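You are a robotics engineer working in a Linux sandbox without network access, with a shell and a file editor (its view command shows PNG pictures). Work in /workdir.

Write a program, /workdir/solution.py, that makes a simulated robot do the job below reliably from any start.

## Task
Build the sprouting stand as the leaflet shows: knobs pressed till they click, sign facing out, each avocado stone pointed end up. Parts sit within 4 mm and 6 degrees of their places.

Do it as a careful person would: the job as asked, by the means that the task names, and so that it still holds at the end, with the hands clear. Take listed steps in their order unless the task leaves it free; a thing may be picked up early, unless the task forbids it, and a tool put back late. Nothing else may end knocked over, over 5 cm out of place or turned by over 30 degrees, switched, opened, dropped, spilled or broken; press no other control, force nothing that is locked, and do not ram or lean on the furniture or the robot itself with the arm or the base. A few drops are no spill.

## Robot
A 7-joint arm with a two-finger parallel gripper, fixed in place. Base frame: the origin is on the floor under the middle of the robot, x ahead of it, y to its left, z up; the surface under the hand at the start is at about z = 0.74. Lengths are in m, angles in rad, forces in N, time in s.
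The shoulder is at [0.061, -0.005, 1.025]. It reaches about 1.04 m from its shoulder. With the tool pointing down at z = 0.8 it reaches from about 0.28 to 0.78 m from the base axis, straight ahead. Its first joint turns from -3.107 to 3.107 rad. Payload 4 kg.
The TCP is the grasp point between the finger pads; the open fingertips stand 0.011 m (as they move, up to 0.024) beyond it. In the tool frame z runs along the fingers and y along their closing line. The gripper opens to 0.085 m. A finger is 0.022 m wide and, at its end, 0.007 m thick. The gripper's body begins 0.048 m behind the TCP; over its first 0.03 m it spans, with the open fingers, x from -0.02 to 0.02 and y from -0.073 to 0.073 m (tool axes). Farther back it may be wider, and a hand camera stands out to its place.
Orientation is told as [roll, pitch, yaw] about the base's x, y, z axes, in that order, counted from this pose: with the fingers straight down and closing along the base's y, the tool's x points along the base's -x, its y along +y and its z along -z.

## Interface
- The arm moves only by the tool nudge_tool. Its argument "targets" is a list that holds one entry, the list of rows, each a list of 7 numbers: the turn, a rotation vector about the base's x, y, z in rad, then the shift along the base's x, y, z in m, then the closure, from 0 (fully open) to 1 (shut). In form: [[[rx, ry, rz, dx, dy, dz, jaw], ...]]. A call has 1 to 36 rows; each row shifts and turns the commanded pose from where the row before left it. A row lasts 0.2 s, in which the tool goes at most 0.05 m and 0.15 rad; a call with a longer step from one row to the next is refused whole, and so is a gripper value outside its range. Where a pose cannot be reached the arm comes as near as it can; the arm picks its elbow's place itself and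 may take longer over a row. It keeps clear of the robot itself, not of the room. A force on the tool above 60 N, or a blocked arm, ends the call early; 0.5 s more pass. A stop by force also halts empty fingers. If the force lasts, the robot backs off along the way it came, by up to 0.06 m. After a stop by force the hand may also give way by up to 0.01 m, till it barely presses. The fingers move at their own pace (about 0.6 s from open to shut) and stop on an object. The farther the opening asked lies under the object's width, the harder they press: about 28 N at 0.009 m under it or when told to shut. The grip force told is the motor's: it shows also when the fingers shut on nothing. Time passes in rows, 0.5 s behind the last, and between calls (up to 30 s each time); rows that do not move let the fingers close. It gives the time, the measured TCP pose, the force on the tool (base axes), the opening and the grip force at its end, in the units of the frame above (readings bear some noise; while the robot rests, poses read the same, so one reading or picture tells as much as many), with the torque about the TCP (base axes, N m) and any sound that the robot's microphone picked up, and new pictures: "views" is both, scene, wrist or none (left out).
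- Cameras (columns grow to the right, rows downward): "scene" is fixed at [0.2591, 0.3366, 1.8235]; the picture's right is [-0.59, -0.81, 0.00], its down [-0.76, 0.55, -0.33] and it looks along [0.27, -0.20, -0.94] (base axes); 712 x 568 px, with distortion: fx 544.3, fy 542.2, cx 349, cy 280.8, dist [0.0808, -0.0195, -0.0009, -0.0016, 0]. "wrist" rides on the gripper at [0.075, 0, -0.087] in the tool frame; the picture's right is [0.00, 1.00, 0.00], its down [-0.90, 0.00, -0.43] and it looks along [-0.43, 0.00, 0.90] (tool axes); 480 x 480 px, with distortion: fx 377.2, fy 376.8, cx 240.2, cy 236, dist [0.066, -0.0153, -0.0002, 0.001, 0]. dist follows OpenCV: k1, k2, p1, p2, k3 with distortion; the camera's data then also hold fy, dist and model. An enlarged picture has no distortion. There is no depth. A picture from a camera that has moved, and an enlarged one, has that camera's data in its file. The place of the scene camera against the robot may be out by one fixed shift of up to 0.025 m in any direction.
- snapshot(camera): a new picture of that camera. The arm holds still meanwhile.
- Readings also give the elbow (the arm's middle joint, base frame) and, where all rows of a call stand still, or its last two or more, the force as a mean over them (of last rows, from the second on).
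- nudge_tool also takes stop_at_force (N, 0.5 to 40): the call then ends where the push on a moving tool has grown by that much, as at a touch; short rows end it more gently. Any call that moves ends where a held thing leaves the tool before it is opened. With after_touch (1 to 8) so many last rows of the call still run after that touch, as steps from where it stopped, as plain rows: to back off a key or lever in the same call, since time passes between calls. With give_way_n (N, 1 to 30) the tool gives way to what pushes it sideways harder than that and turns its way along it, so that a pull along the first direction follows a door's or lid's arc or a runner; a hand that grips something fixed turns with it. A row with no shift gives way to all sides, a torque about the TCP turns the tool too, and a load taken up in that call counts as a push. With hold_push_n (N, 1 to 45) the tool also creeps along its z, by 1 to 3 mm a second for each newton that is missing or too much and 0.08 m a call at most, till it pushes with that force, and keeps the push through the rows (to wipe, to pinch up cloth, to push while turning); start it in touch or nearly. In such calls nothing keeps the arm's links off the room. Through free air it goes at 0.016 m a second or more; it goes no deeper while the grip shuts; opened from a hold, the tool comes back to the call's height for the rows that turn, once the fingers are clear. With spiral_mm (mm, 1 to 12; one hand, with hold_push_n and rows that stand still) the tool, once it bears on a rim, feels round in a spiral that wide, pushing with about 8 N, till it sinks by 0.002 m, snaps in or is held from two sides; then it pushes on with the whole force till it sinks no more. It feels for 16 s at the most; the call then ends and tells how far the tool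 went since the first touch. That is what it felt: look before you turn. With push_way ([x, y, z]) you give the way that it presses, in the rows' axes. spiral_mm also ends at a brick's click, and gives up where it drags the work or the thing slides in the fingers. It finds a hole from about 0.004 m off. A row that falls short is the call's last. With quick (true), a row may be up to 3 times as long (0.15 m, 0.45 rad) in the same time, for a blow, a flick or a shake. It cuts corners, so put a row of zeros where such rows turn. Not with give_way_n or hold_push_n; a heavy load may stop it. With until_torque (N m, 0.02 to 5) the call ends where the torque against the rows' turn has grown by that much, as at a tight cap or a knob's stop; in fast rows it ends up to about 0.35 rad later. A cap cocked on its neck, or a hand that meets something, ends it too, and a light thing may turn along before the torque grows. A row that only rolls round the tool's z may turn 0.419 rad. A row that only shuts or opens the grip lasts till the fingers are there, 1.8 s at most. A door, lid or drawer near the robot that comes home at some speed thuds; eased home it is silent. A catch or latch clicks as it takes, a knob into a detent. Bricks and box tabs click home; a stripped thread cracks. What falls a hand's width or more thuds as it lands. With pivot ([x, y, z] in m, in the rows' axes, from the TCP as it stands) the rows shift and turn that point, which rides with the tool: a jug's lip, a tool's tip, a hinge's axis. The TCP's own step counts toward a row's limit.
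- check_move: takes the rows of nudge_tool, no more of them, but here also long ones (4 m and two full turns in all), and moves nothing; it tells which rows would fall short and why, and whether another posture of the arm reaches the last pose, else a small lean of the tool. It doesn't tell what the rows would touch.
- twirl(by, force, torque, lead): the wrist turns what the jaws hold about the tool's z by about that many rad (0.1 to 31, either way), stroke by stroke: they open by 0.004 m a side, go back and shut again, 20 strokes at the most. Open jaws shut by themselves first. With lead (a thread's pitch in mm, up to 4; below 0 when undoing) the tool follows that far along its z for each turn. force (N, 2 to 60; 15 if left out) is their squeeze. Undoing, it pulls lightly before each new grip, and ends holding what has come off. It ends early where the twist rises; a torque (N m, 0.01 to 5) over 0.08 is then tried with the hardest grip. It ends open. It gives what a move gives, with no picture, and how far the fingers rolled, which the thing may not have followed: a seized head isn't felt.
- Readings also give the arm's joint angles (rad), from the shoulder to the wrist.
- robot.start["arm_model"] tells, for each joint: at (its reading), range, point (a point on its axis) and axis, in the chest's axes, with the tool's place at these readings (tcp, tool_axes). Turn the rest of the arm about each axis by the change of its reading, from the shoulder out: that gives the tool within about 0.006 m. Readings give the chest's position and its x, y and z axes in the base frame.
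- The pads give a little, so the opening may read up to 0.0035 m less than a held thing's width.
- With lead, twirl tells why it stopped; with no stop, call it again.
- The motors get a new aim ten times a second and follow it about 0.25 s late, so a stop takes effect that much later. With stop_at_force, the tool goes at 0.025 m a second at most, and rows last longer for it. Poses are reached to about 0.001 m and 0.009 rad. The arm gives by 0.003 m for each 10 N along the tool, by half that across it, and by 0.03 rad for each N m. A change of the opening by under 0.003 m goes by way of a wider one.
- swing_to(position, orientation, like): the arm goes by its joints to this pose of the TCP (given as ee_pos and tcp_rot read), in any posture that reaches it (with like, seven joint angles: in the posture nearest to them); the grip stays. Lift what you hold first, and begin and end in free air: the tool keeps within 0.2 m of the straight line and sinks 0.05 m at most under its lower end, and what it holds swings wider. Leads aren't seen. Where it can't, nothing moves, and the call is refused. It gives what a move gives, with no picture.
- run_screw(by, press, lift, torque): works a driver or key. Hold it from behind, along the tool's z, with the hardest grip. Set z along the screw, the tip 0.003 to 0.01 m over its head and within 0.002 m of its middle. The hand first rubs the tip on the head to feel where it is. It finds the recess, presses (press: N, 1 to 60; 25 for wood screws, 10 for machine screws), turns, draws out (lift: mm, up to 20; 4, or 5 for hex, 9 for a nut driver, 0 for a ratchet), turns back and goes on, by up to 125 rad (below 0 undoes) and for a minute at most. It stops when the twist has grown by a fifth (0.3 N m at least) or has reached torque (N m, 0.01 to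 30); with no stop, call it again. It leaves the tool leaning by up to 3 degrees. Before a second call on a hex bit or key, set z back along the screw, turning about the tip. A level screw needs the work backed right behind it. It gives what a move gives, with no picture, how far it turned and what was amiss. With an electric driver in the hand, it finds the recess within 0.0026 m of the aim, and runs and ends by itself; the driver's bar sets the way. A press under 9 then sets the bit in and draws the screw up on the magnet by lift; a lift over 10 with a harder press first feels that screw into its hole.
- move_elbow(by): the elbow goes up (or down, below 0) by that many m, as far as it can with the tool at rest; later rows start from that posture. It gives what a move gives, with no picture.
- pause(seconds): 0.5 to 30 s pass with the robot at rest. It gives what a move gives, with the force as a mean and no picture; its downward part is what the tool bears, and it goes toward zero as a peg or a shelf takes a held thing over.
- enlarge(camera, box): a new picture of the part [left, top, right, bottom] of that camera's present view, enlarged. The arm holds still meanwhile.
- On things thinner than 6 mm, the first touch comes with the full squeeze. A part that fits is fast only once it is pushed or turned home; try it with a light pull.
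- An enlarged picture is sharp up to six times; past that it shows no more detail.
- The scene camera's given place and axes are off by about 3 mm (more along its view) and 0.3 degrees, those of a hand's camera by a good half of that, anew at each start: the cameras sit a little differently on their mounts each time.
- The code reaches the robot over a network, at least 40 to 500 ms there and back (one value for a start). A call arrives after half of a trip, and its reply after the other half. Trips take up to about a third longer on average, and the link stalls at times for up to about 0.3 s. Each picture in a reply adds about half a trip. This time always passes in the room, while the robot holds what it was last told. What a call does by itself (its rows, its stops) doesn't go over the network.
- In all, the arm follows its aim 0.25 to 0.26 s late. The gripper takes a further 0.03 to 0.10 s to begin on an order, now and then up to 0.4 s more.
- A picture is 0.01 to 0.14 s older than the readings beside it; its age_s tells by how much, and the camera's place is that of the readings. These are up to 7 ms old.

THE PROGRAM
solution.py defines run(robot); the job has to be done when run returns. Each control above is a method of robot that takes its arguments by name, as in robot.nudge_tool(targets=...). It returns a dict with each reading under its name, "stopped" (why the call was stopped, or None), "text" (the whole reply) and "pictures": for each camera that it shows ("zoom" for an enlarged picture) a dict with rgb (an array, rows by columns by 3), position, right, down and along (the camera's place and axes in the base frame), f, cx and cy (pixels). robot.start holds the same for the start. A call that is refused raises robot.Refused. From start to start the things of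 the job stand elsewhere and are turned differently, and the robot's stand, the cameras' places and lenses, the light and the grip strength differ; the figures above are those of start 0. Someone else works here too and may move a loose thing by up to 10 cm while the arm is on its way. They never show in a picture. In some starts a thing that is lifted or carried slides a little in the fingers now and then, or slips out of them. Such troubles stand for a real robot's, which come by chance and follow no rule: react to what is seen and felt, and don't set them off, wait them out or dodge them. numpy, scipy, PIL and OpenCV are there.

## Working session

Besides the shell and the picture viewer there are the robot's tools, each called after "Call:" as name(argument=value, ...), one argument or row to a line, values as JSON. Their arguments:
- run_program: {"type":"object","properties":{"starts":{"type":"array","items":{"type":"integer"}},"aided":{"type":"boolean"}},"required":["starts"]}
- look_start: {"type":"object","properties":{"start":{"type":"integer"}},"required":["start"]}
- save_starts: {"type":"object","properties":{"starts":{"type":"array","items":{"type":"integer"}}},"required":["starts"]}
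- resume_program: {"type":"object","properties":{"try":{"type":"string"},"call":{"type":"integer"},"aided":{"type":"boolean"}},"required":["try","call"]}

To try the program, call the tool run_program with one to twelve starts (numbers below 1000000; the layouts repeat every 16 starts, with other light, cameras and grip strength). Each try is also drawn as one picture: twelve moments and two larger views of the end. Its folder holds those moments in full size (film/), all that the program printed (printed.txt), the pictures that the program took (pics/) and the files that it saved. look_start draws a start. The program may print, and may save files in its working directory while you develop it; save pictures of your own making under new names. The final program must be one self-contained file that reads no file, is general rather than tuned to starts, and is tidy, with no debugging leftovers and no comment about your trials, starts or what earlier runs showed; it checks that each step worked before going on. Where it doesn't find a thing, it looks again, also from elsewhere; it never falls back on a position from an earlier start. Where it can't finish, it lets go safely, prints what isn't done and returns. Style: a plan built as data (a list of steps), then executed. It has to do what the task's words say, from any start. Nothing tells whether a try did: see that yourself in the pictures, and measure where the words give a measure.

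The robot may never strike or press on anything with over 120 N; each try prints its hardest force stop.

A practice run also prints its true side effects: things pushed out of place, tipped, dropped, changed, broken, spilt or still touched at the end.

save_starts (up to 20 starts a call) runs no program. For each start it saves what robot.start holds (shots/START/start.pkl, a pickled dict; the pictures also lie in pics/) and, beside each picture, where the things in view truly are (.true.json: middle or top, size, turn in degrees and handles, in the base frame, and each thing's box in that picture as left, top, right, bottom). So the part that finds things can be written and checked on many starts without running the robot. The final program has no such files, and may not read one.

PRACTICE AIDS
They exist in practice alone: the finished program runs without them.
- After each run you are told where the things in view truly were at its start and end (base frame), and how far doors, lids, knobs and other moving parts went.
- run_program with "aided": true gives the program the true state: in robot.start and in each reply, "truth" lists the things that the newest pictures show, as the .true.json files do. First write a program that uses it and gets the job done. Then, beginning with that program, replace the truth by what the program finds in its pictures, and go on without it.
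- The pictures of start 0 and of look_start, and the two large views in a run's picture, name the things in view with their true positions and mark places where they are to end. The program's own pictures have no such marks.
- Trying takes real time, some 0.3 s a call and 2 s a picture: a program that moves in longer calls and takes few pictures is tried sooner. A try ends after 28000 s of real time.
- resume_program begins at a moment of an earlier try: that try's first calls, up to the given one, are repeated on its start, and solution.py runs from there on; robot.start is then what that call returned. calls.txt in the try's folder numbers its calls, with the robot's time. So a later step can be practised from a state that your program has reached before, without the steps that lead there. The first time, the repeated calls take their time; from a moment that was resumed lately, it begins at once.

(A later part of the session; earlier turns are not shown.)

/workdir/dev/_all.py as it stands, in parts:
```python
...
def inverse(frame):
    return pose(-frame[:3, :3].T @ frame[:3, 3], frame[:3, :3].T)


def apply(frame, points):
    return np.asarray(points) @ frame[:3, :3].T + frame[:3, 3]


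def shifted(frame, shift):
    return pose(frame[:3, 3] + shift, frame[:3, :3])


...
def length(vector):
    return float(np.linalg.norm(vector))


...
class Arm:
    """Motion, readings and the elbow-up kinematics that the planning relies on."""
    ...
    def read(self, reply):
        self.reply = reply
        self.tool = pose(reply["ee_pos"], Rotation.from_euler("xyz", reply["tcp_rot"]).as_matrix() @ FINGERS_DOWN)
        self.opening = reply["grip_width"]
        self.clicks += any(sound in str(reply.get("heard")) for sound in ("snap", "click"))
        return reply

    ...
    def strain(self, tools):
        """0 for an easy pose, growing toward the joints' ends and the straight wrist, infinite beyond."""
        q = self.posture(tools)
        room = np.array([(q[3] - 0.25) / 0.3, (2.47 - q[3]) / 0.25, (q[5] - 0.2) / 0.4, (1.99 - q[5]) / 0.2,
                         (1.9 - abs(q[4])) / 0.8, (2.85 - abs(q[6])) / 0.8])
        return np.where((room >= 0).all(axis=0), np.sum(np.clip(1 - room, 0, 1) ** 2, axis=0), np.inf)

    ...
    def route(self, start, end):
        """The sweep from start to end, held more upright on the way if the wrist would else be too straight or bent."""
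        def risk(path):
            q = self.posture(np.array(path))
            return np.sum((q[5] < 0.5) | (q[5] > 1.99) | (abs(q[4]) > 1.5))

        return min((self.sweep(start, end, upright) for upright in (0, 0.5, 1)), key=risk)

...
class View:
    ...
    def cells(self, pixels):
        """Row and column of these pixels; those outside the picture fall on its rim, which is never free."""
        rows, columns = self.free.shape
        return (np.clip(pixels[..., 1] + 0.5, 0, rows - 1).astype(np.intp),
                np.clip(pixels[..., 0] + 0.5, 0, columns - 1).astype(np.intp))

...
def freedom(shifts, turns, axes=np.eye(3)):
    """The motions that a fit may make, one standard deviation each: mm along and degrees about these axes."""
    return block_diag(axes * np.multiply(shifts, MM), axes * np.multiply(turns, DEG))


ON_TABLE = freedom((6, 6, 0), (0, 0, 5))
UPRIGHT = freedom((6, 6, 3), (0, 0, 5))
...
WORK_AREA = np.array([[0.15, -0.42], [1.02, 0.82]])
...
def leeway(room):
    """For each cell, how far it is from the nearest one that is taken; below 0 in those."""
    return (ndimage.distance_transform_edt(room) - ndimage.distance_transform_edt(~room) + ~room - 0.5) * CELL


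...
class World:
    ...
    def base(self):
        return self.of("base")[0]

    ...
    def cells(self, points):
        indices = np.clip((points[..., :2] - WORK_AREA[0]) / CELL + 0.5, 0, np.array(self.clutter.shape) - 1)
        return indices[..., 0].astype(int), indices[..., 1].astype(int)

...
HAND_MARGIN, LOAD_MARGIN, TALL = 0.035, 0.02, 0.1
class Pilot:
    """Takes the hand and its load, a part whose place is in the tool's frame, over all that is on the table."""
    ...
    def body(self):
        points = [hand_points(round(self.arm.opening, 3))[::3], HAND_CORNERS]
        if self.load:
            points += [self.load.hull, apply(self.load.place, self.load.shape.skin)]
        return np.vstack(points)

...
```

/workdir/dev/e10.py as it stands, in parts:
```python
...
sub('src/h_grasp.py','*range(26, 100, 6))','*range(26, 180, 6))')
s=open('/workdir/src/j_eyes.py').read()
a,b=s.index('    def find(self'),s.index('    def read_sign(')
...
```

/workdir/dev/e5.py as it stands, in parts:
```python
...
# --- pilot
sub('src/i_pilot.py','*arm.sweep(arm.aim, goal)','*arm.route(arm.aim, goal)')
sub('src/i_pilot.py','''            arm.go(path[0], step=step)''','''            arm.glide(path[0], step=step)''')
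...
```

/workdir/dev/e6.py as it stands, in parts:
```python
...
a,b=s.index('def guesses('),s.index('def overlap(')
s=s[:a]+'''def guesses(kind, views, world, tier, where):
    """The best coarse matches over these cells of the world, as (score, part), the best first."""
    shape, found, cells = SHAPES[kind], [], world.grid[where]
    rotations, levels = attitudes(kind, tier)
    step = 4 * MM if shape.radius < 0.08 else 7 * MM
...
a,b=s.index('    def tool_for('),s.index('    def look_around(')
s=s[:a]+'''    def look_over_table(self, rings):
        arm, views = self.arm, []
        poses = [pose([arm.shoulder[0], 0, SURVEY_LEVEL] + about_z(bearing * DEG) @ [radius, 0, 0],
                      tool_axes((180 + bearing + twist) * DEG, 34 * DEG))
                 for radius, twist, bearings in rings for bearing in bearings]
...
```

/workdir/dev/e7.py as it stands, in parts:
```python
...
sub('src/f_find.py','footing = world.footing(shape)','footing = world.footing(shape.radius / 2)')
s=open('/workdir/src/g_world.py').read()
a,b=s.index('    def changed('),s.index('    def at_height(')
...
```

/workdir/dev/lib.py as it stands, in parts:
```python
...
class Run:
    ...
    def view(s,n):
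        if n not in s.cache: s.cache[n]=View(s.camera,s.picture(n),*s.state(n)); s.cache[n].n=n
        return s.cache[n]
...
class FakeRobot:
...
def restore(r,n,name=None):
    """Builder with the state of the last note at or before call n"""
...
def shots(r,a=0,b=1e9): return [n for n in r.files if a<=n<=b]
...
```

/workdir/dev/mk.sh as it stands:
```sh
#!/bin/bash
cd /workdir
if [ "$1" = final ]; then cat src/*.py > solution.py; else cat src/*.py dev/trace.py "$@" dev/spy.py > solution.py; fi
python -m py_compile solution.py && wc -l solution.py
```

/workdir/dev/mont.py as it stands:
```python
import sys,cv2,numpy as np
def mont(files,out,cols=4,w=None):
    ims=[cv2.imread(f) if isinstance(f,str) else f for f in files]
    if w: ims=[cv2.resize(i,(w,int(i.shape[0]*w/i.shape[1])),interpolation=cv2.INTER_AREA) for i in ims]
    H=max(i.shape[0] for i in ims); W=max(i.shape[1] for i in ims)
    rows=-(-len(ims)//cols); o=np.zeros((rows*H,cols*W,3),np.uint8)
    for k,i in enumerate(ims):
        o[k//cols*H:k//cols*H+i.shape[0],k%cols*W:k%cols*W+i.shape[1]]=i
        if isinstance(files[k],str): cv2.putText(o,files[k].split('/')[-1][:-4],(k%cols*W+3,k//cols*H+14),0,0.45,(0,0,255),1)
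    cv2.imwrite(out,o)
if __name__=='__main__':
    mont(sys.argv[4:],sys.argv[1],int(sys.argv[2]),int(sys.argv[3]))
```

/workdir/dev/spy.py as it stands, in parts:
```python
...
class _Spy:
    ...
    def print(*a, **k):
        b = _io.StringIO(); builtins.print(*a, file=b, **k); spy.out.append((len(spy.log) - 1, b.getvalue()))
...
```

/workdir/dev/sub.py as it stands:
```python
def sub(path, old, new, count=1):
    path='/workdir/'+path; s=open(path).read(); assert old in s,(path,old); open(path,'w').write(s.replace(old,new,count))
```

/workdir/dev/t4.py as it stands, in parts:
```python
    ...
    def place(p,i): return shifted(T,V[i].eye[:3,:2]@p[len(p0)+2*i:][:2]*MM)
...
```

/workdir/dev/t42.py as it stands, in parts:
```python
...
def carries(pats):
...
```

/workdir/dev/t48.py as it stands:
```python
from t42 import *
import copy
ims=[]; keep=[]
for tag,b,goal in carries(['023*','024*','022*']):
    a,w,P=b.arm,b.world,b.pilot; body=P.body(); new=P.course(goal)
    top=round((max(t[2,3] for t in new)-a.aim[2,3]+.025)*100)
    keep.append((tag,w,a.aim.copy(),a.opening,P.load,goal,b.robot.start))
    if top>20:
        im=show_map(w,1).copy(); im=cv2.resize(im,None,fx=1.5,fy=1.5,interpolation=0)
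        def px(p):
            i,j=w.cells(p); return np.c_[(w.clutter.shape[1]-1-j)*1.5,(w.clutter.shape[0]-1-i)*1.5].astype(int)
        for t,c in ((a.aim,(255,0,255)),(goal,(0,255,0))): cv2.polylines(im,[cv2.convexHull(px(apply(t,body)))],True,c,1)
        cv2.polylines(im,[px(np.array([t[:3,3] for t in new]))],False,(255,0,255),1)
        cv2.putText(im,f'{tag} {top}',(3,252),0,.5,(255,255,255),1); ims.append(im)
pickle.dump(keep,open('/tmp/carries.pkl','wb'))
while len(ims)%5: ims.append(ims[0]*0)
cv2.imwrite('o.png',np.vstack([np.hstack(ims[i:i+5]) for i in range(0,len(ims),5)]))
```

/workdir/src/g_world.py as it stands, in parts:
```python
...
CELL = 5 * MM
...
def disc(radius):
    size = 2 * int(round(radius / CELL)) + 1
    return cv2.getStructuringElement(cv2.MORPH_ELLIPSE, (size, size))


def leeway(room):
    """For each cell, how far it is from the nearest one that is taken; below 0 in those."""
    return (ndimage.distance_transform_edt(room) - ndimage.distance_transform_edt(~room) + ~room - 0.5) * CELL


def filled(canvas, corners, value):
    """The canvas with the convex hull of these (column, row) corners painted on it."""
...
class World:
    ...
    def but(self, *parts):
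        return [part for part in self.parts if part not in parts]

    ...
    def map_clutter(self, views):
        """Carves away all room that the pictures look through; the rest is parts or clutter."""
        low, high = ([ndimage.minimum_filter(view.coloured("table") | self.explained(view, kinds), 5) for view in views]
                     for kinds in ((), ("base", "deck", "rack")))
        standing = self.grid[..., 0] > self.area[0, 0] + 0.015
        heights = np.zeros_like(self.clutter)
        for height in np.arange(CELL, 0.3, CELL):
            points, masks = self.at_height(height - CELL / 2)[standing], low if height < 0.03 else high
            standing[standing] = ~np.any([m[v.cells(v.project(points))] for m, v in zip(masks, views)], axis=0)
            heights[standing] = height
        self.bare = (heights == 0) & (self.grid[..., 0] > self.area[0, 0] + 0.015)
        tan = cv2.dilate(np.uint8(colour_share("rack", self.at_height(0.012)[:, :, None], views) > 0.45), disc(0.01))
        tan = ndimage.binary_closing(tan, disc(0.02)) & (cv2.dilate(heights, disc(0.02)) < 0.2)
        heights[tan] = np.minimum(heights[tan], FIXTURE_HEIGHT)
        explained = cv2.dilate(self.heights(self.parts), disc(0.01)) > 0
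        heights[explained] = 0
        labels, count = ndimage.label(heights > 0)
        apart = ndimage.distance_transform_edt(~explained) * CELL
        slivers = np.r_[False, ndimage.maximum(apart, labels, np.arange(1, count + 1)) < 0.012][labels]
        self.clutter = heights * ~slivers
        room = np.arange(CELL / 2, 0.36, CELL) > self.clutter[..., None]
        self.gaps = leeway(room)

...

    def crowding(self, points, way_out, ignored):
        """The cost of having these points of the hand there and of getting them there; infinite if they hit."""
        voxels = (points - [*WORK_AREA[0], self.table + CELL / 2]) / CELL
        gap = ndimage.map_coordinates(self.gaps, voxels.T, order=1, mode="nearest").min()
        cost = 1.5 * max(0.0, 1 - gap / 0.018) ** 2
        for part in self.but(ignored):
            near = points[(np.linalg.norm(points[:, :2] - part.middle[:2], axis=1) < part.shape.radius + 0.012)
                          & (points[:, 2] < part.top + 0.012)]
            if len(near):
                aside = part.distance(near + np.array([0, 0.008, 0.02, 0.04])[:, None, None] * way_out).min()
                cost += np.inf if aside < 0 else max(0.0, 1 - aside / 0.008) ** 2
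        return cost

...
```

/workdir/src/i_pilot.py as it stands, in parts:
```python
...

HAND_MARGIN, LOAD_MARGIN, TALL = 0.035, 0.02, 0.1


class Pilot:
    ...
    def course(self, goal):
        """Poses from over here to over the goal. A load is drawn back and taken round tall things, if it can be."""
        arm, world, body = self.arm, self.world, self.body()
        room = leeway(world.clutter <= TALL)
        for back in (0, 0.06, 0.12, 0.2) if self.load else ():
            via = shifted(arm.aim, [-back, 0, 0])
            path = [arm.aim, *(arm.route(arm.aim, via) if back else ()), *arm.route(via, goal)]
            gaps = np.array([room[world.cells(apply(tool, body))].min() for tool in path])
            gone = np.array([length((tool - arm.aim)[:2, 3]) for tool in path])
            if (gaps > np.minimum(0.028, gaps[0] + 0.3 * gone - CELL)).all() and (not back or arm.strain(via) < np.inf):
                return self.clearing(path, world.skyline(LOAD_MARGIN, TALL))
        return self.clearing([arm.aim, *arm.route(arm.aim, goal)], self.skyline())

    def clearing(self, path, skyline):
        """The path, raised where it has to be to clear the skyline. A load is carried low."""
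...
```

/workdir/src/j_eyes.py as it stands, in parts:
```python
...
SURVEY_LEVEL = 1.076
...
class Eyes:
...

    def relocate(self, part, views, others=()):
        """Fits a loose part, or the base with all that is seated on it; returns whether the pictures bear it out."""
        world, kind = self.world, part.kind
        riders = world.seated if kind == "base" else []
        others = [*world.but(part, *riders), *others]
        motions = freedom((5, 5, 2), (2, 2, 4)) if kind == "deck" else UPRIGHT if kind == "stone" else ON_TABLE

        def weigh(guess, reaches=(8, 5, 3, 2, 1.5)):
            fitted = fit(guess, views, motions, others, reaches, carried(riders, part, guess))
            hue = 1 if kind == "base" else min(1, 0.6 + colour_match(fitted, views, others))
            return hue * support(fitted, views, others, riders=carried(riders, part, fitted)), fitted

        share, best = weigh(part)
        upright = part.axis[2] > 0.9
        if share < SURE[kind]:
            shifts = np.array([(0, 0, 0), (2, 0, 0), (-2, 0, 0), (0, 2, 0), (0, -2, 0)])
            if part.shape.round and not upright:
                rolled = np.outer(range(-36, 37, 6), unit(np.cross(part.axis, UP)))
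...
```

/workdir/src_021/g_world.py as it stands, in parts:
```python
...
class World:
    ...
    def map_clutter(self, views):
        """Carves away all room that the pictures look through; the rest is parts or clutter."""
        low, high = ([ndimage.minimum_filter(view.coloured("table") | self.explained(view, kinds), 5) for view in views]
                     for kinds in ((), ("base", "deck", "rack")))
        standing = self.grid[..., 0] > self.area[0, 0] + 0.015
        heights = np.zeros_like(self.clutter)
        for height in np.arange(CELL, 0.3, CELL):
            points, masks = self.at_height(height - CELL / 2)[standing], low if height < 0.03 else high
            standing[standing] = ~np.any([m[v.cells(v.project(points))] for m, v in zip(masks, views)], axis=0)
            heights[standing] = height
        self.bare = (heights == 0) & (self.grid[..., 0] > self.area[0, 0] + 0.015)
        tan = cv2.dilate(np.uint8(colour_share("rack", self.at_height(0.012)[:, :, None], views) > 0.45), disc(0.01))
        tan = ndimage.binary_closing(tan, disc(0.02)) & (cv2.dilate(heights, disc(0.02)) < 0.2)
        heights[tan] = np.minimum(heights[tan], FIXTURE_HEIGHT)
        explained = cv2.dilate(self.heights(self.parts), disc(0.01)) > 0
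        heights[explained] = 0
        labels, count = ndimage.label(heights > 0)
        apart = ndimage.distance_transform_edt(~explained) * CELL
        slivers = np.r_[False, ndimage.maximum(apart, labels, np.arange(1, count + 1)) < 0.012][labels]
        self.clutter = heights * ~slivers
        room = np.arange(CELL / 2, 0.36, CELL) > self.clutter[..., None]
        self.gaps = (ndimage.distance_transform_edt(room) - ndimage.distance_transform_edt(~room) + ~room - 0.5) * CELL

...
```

View /workdir/dev/o.png

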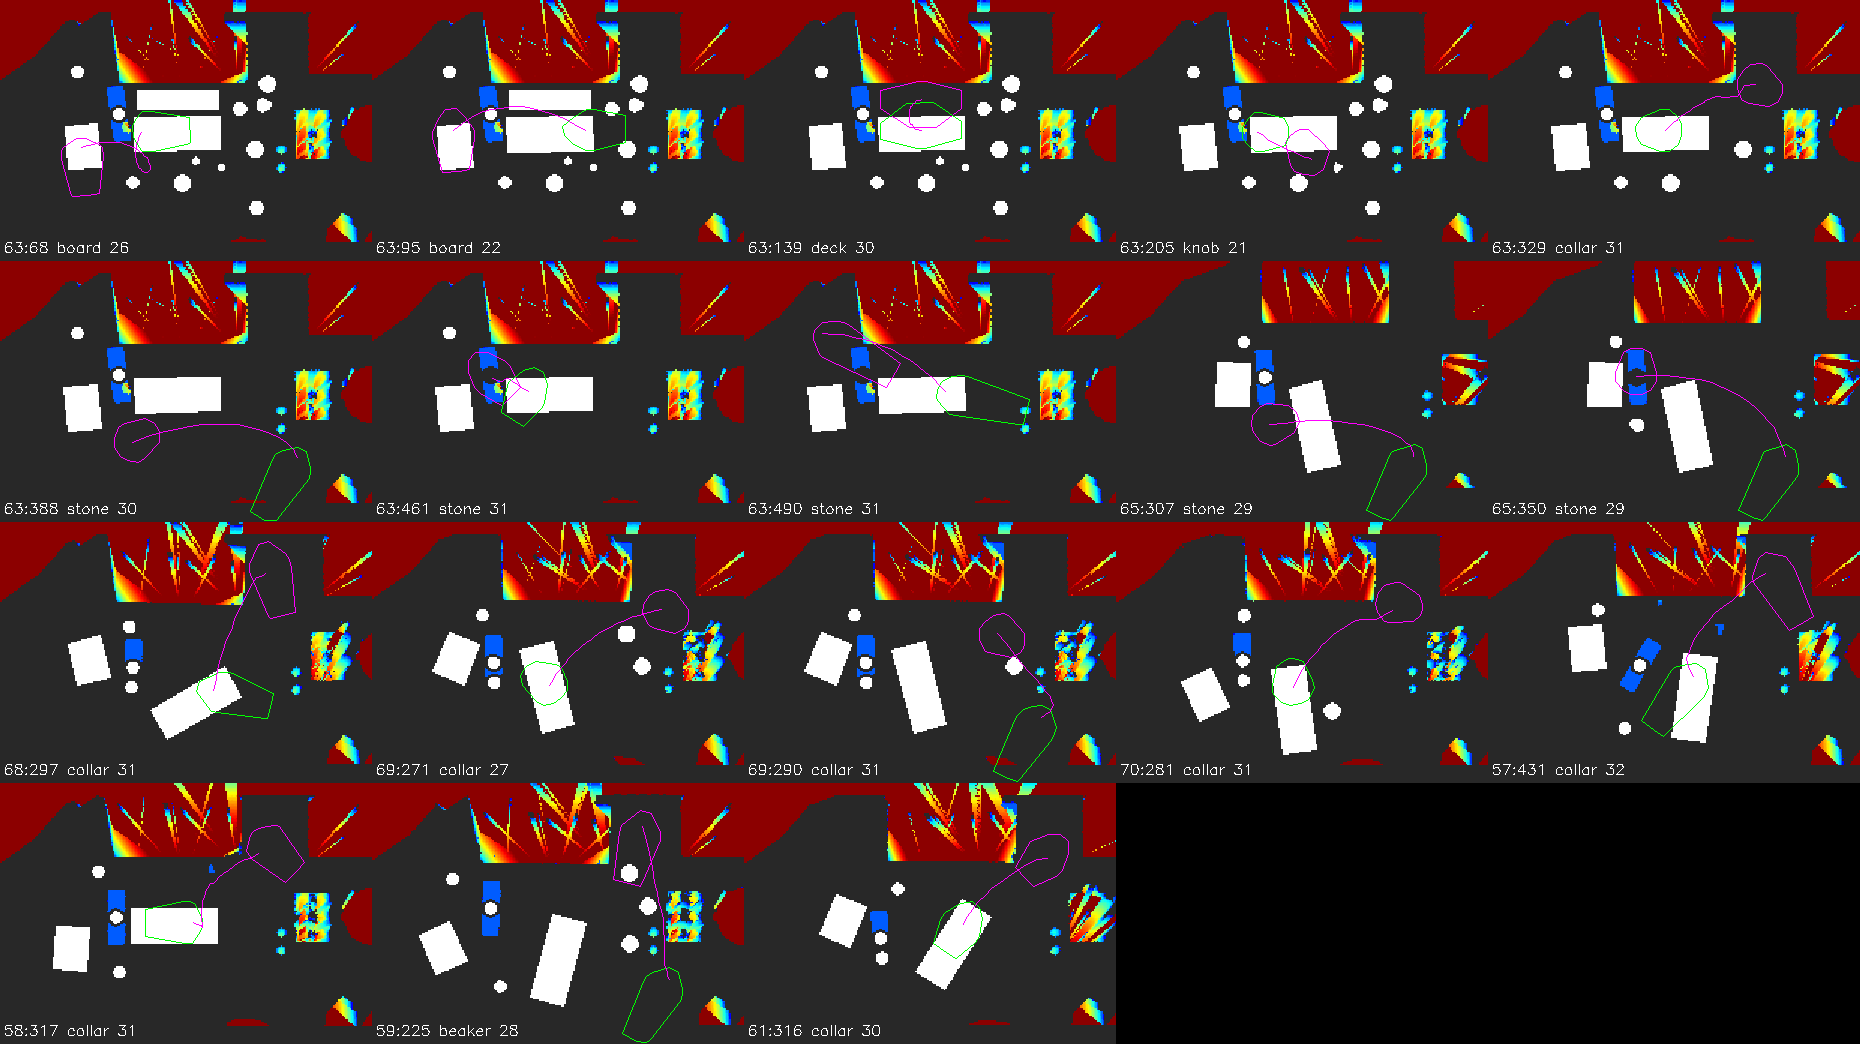

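```bash
cd /workdir/dev; export OMP_NUM_THREADS=1 OPENBLAS_NUM_THREADS=1; rm -f o.png; python - <<'E'
from lib import *
r=Run('023_start63'); ns=shots(r,0,70)
print(ns)
ims=[cv2.resize(np.clip(r.view(n).rgb[...,::-1],0,255).astype(np.uint8),(320,320)) for n in ns[5:11]+ns[1:4]]
s=cv2.resize(cv2.imread(r.d+'/pics/000_scene.png') if os.path.exists(r.d+'/pics/000_scene.png') else cv2.imread('/workdir/start0/pics/000_scene.png'),(1203,960))[:,200:1000]
cv2.imwrite('o.png',np.hstack([s,np.vstack([np.hstack(ims[i:i+3]) for i in (0,3,6)])]))
E
```

```text
[3, 5, 7, 9, 12, 14, 16, 18, 20, 22, 24, 27, 31, 37, 41, 45, 47, 50, 54, 57, 60]
```

View /workdir/dev/o.png

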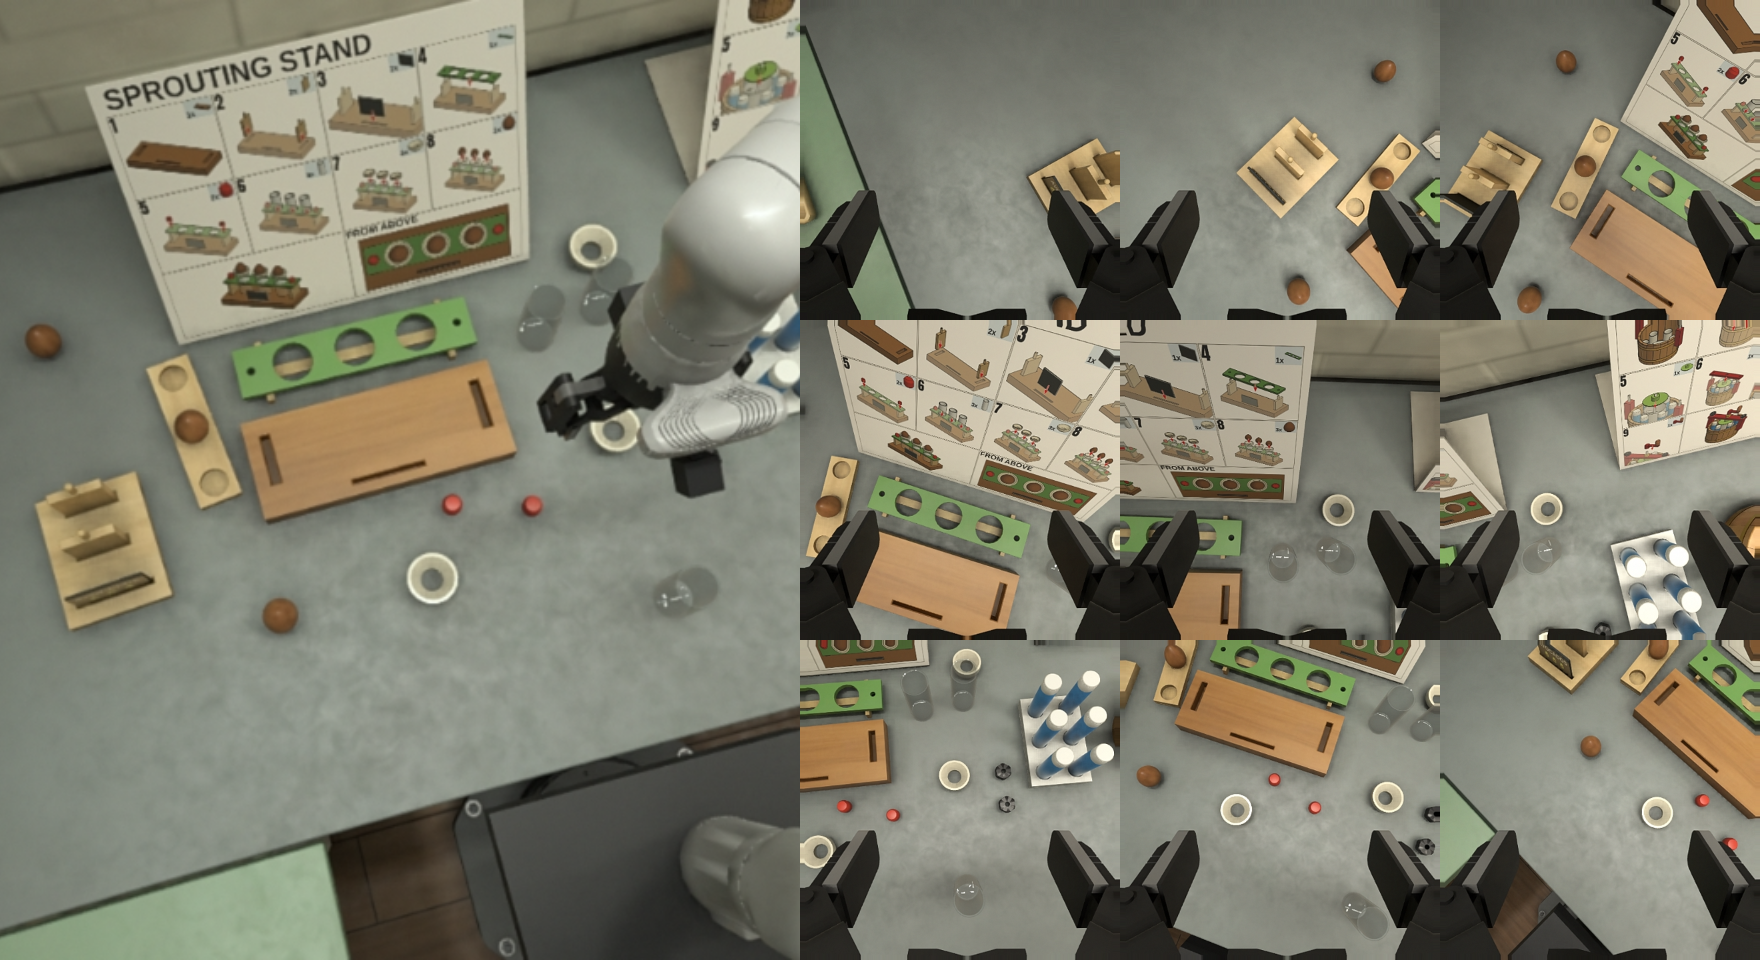

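```bash
cd /workdir/dev; export OMP_NUM_THREADS=1 OPENBLAS_NUM_THREADS=1; cat > t49.py <<'E'
from lib import *
K=pickle.load(open('/tmp/carries.pkl','rb'))
def setup(k):
    tag,w,aim,op,load,goal,start=k; a=Arm(FakeRobot(start)); a.aim=aim.copy(); a.tool=aim.copy(); a.opening=op; P=Pilot(a,w); P.load=load; return tag,a,w,P,goal
if __name__=='__main__':
  for k in K:
    tag,arm,world,P,goal=setup(k)
    if tag.split()[0] in('68:297','69:271','70:281','57:431','58:317','61:316'):
        room=leeway(world.clutter<=TALL); body=P.body()
        for back,side in ((0,0),(.12,0),(.2,0),(.12,-.03),(.2,-.03)):
            via=shifted(arm.aim,[-back,side,0]); path=[arm.aim,*(arm.route(arm.aim,via) if back else ()),*arm.route(via,goal)]
            print(tag,back,side,[int(1e3*room[world.cells(apply(t,body))].min()) for t in path][:14],np.isfinite(arm.strain(via)))
    if tag.startswith('63:68'):
        i,j=world.cells(np.array([.565,.42])); print((world.clutter[i-8:i+8,j-8:j+8]*100).round().astype(int))
E
timeout 200 python t49.py
```

```text
[[ 0  0  0  0  0  0  0  0  0  0  0  0  0  0  0  0]
 [ 0  0  0  0  0  0  0  0  0  0  0  0  0  0  0  0]
 [ 0  0  0  0  0  0  0  0  0  0  0  0  0  0  0  0]
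 [ 0  0  0  0  0  0  0  0  0  0  0  0  0  0  0  0]
 [ 0  0  0  0  0  0  0  0  1  1  1  0  0  0  0  0]
 [ 0  1  1  1  1  1  1  1  1  1  1  1  0  0  0  0]
 [ 0  1  1  1  1  1  1  1  1  1  1  1  0  0  0  0]
 [ 0  1  1  1  1  1  1  1  1  1  1  1  1  0  0  0]
 [ 0  1  1  1  1  1  1  1  1  1  1  1  1  0  0  0]
 [ 0  1  1  1  1  1  1  1  1  1  1  1  1  0  0  0]
 [ 0  1 10  1  1  1  1  1  1  1  1  1  1  0  0  0]
 [ 0 10 10  9  8  7  1  1  1  1  1  1  1  0  0  0]
 [ 0 11 10  9  8  8  1  1  1  1  1  1  1  0  0  0]
 [ 0  2 10  9  8  8  6  1  1  1  1  1  1  1  0  0]
 [ 0  0 29 10  8  8  7  1  1  1  1  1  1  1  0  0]
 [ 0  0 16 17  9  8  7  1  1  1  1  1  1  1  0  0]]
68:297 collar 0 0 [17, 2, -12, -15, -27, -29, -11, 2, 37, 69, 97, 102, 107, 116] True
68:297 collar 0.12 0 [17, 17, 17, 24, 36, 22, 15, 8, 19, 47, 82, 92, 97, 109] True
68:297 collar 0.2 0 [17, 27, 42, 49, 47, 48, 47, 57, 62, 72, 82, 87, 97, 109] True
68:297 collar 0.12 -0.03 [17, 27, 32, 27, 17, 27, 32, 32, 29, 35, 62, 77, 87, 93] True
68:297 collar 0.2 -0.03 [17, 32, 46, 31, 22, 22, 17, 27, 42, 52, 67, 77, 88, 98] True
69:271 collar 0 0 [18, 33, 29, 18, 2, 2, -7, -2, 7, 8, 7, 12, 17, 27] True
69:271 collar 0.12 0 [18, 2, -8, -2, -8, 2, 8, 17, 37, 52, 67, 82, 87, 87] True
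69:271 collar 0.2 0 [18, 2, -4, -4, -7, -13, -8, -7, -2, 12, 27, 42, 57, 73] True
69:271 collar 0.12 -0.03 [18, -4, -2, -8, -7, -8, -2, 2, 13, 27, 42, 62, 82, 87] True
69:271 collar 0.2 -0.03 [18, -4, -4, -4, -7, -12, -12, -11, -11, -8, 2, 17, 32, 53] True
70:281 collar 0 0 [22, -7, -17, -22, -13, 2, 7, 18, 27, 47, 62, 82, 97, 112] True
70:281 collar 0.12 0 [22, 29, 31, 19, 17, 38, 62, 69, 72, 77, 83, 82, 88, 98] True
70:281 collar 0.2 0 [22, 31, 29, 17, 13, 17, 24, 46, 62, 86, 107, 127, 135, 132] True
70:281 collar 0.12 -0.03 [22, 38, 18, -2, 2, 12, 37, 62, 70, 72, 83, 77, 82, 92] True
70:281 collar 0.2 -0.03 [22, 35, 15, -2, 4, -4, -2, 18, 37, 62, 83, 107, 132, 123] True
57:431 collar 0 0 [24, -2, -26, -37, -47, -32, -7, 17, 47, 77, 112, 142, 167, 197] True
57:431 collar 0.12 0 [24, 2, -8, -4, -12, 7, 8, 24, 37, 58, 83, 112, 147, 167] True
57:431 collar 0.2 0 [24, 2, -7, -11, -11, -15, -12, 7, 62, 102, 147, 162, 185, 212] True
57:431 collar 0.12 -0.03 [24, 2, -7, -11, -15, -11, 29, 22, 22, 42, 63, 87, 117, 152] True
57:431 collar 0.2 -0.03 [24, 2, -11, -12, -15, -15, -19, -15, 37, 87, 137, 157, 177, 207] True
58:317 collar 0 0 [25, 7, -4, -13, -22, -22, -29, -25, -15, -2, 12, 11, 4, -2] True
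58:317 collar 0.12 0 [25, 38, 22, 2, -8, -4, 11, 29, 42, 55, 57, 67, 73, 82] True
58:317 collar 0.2 0 [25, 40, 11, -2, -7, -2, -7, -7, 2, 15, 24, 37, 52, 65] True
58:317 collar 0.12 -0.03 [25, 37, 15, -4, -11, -8, -7, 7, 17, 33, 43, 52, 62, 72] True
58:317 collar 0.2 -0.03 [25, 35, 7, -8, -11, -8, -7, -7, -7, -2, 2, 12, 29, 44] True
61:316 collar 0 0 [29, 12, -8, -17, -8, 2, 13, 37, 57, 84, 112, 137] True
61:316 collar 0.12 0 [29, 47, 43, 26, 22, 53, 59, 54, 52, 63, 73, 87, 97, 122] True
61:316 collar 0.2 0 [29, 47, 39, 18, 11, 2, 2, 35, 64, 99, 102, 102, 107, 112] True
61:316 collar 0.12 -0.03 [29, 37, 32, 7, -7, 27, 53, 63, 55, 57, 63, 73, 87, 102] True
61:316 collar 0.2 -0.03 [29, 37, 29, 4, -2, -8, -13, 7, 37, 70, 100, 97, 97, 102] True
```

```bash
cd /workdir/dev; export OMP_NUM_THREADS=1 OPENBLAS_NUM_THREADS=1; cat > ed.py <<'E'
from sub import sub
sub('src/g_world.py','''        tan = ndimage.binary_closing(tan, disc(0.02)) & (cv2.dilate(heights, disc(0.02)) < 0.2)
''','''        tan = ndimage.binary_closing(tan, disc(0.02)) & (cv2.dilate(cv2.medianBlur(heights, 5), disc(0.02)) < 0.2)
''')
sub('src/g_world.py','''    def crowding(self, points, way_out, ignored):
        """The cost of having these points of the hand there and of getting them there; infinite if they hit."""
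        voxels = (points - [*WORK_AREA[0], self.table + CELL / 2]) / CELL
        gap = ndimage.map_coordinates(self.gaps, voxels.T, order=1, mode="nearest").min()
        cost = 1.5 * max(0.0, 1 - gap / 0.018) ** 2
''','''    def gap(self, points):
        """How near these points come to the clutter."""
        voxels = (points - [*WORK_AREA[0], self.table + CELL / 2]) / CELL
        return ndimage.map_coordinates(self.gaps, voxels.T, order=1, mode="nearest").min()

    def crowding(self, points, way_out, ignored):
        """The cost of having these points of the hand there and of getting them there; infinite if they hit."""
        cost = 1.5 * max(0.0, 1 - self.gap(points) / 0.018) ** 2
''')
sub('src/g_world.py','''def leeway(room):
    """For each cell, how far it is from the nearest one that is taken; below 0 in those."""
    return (ndimage.distance_transform_edt(room) - ndimage.distance_transform_edt(~room) + ~room - 0.5) * CELL


''','')
sub('src/g_world.py','self.gaps = leeway(room)','self.gaps = (ndimage.distance_transform_edt(room) - ndimage.distance_transform_edt(~room) + ~room - 0.5) * CELL')
sub('src/i_pilot.py','HAND_MARGIN, LOAD_MARGIN, TALL = 0.035, 0.02, 0.1\n','HAND_MARGIN, LOAD_MARGIN = 0.035, 0.02\nDETOURS = [(0, 0), *product((-0.06, -0.1, -0.15, -0.2), (0, 0.025, -0.025))]\n')
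s=open('/workdir/src/i_pilot.py').read()
a=s.index('        room = leeway('); b=s.index('        return self.clearing([arm.aim, *arm.route(arm.aim, goal)]')
sub('src/i_pilot.py',s[a:b],'''        for tallest in (0.1, 0.15, 0.2) if self.load else ():
            skyline = world.skyline(LOAD_MARGIN, tallest)
            for via in (shifted(arm.aim, [*detour, 0]) for detour in DETOURS):
                path = self.clearing([arm.aim, *arm.route(arm.aim, via)[:-1], via, *arm.route(via, goal)], skyline)
                gaps = np.array([world.gap(apply(tool, body)) for tool in path])
                gone = np.array([length((tool - arm.aim)[:2, 3]) for tool in path])
                if (gaps > np.minimum(0.9 * LOAD_MARGIN, gaps[0] + 0.2 * gone - CELL)).all() and arm.strain(via) < np.inf:
                    return path
''')
sub('src/j_eyes.py','''        others = [*world.but(part, *riders), *others]
        motions = freedom((5, 5, 2), (2, 2, 4)) if kind == "deck" else UPRIGHT if kind == "stone" else ON_TABLE
''','''        motions = freedom((5, 5, 2), (2, 2, 4)) if kind == "deck" else UPRIGHT if kind == "stone" else ON_TABLE
        if any(part.kind == "deck" for part in held):  # it hides all that shows how far the base has slid lengthwise
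            motions = freedom((0.2, 6, 0), (0, 0, 5), part.place[:3, :3])
        others = [*world.but(part, *riders), *held]
''')
sub('src/j_eyes.py','def relocate(self, part, views, others=()):','def relocate(self, part, views, held=()):')
sub('src/j_eyes.py','if any(part.kind == "deck" for part in held)','if any(load.kind == "deck" for load in held)')
E
python ed.py; cat > t50.py <<'E'
from t49 import *
import collections
D=collections.defaultdict(list)
for k in K:
    tag,a,w,P,goal=setup(k)
    if abs(goal[2,3]-SURVEY_LEVEL)<.01: continue
    t0=time.time(); new=P.course(goal); dt=time.time()-t0; body=P.body()
    top=round((max(t[2,3] for t in new)-a.aim[2,3]+.025)*100); D[P.load.kind].append(top)
    g=[w.gap(apply(t,body)) for t in new]
    if top>19 or dt>.15 or min(g)<.018: print(f'{tag} {top} n{len(new)} g{g[0]*1e3:.0f}/{min(g)*1e3:.0f} {dt:.2f}s',end=' | ')
print()
for k in D: print(k,sorted(D[k])[-16:])
E
timeout 500 python t48.py; timeout 100 python t50.py
```

```text
62:146 deck 11 n7 g17/17 0.01s | 63:139 deck 11 n31 g-1/-1 0.13s | 63:329 collar 14 n35 g27/19 0.17s | 65:129 deck 11 n14 g10/10 0.02s | 66:134 deck 11 n7 g12/12 0.01s | 66:241 beaker 13 n40 g11/11 0.06s | 67:138 deck 11 n23 g11/11 0.02s | 67:231 beaker 14 n20 g12/12 0.02s | 68:122 deck 11 n24 g4/4 0.02s | 68:238 beaker 13 n24 g15/15 0.02s | 68:297 collar 15 n16 g16/16 0.11s | 69:149 deck 12 n18 g5/5 0.02s | 69:271 collar 14 n30 g46/20 0.36s | 70:128 deck 12 n16 g12/12 0.02s | 71:134 deck 12 n31 g0/0 0.12s | 57:130 deck 12 n13 g13/13 0.03s | 57:431 collar 16 n16 g27/24 0.25s | 58:223 beaker 13 n27 g17/17 0.05s | 59:125 deck 11 n19 g18/18 0.02s | 61:127 deck 11 n20 g-2/-2 0.02s | 
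board [7, 7, 7, 7, 8, 8, 8, 11, 11, 11, 11, 11, 11, 12, 12, 12]
sign [4, 5, 5, 6, 7, 7, 7, 8, 8, 12, 12, 12, 12, 12]
deck [11, 11, 11, 11, 11, 11, 11, 11, 11, 12, 12, 12, 12, 12]
knob [12, 12, 12, 12, 12, 12, 12, 12, 12, 12, 12, 12, 12, 12, 12, 13]
beaker [13, 14, 14, 14, 14, 14, 14, 14, 14, 14, 14, 14, 14, 18, 18, 19]
collar [15, 15, 15, 16, 16, 16, 16, 16, 16, 16, 16, 16, 16, 16, 16, 16]
stone [16, 16, 16, 17, 17, 18, 18, 18, 18, 18, 18, 18, 19, 19, 19, 19]
```

```bash
cd /workdir/dev; export OMP_NUM_THREADS=1 OPENBLAS_NUM_THREADS=1; cat > t51.py <<'E'
from lib import *
for d in sorted(sum((glob.glob('/workdir/runs/'+a) for a in sys.argv[1:]),[])):
    r=Run(d.split('/')[-1])
    first=[x for x in r.notes if x[0]=='work_on'][0]; B0=[p for k,p,i in first[2]['parts'] if k=='base'][0]
    n=[x[1] for x in r.notes if x[0]=='read_sign'][-1]
    b=restore(r,n,'read_sign'); V=[r.view(m) for m in shots(r,0,n)[-2:]]; w=b.world
    e=lambda: ((inverse(B0)@w.base.place)[:2,3]*1e3).round(1)
    e0=e(); ok=b.eyes.relocate(w.base,V); print(d[-2:],e0,'->',e(),ok,end=' | ')
E
timeout 300 python t51.py '022*' '023*' '024*'
```

```text
57 [ 0.3 -0.3] -> [0.5 0. ] True | 58 [0.6 0.3] -> [-0.5  0. ] True | 59 [0.  0.2] -> [ 0.3 -0.5] True | 61 [ 0.3 -0.2] -> [ 0.5 -0.5] True | 62 [-0.4  0.3] -> [-0.9 -0.2] True | 63 [0.7 0.2] -> [ 0.7 -0.8] True | 64 [-0.1 -0.3] -> [ 0.6 -0.1] True | 65 [-0.1  0. ] -> [-0.4 -0.2] True | 66 [ 0.9 -0.3] -> [-0.5 -1.1] True | 67 [0.3 0.2] -> [-0.8 -0.4] True | 68 [0.1 0.2] -> [ 0.3 -0. ] True | 69 [0.7 0.2] -> [-0.2 -0.6] True | 70 [0.4 0.3] -> [-0.2 -0.1] True | 71 [0.2 0.2] -> [-0.3 -0.3] True | 
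```

```bash
cd /workdir; dev/mk.sh
```

```text
2033 solution.py
```

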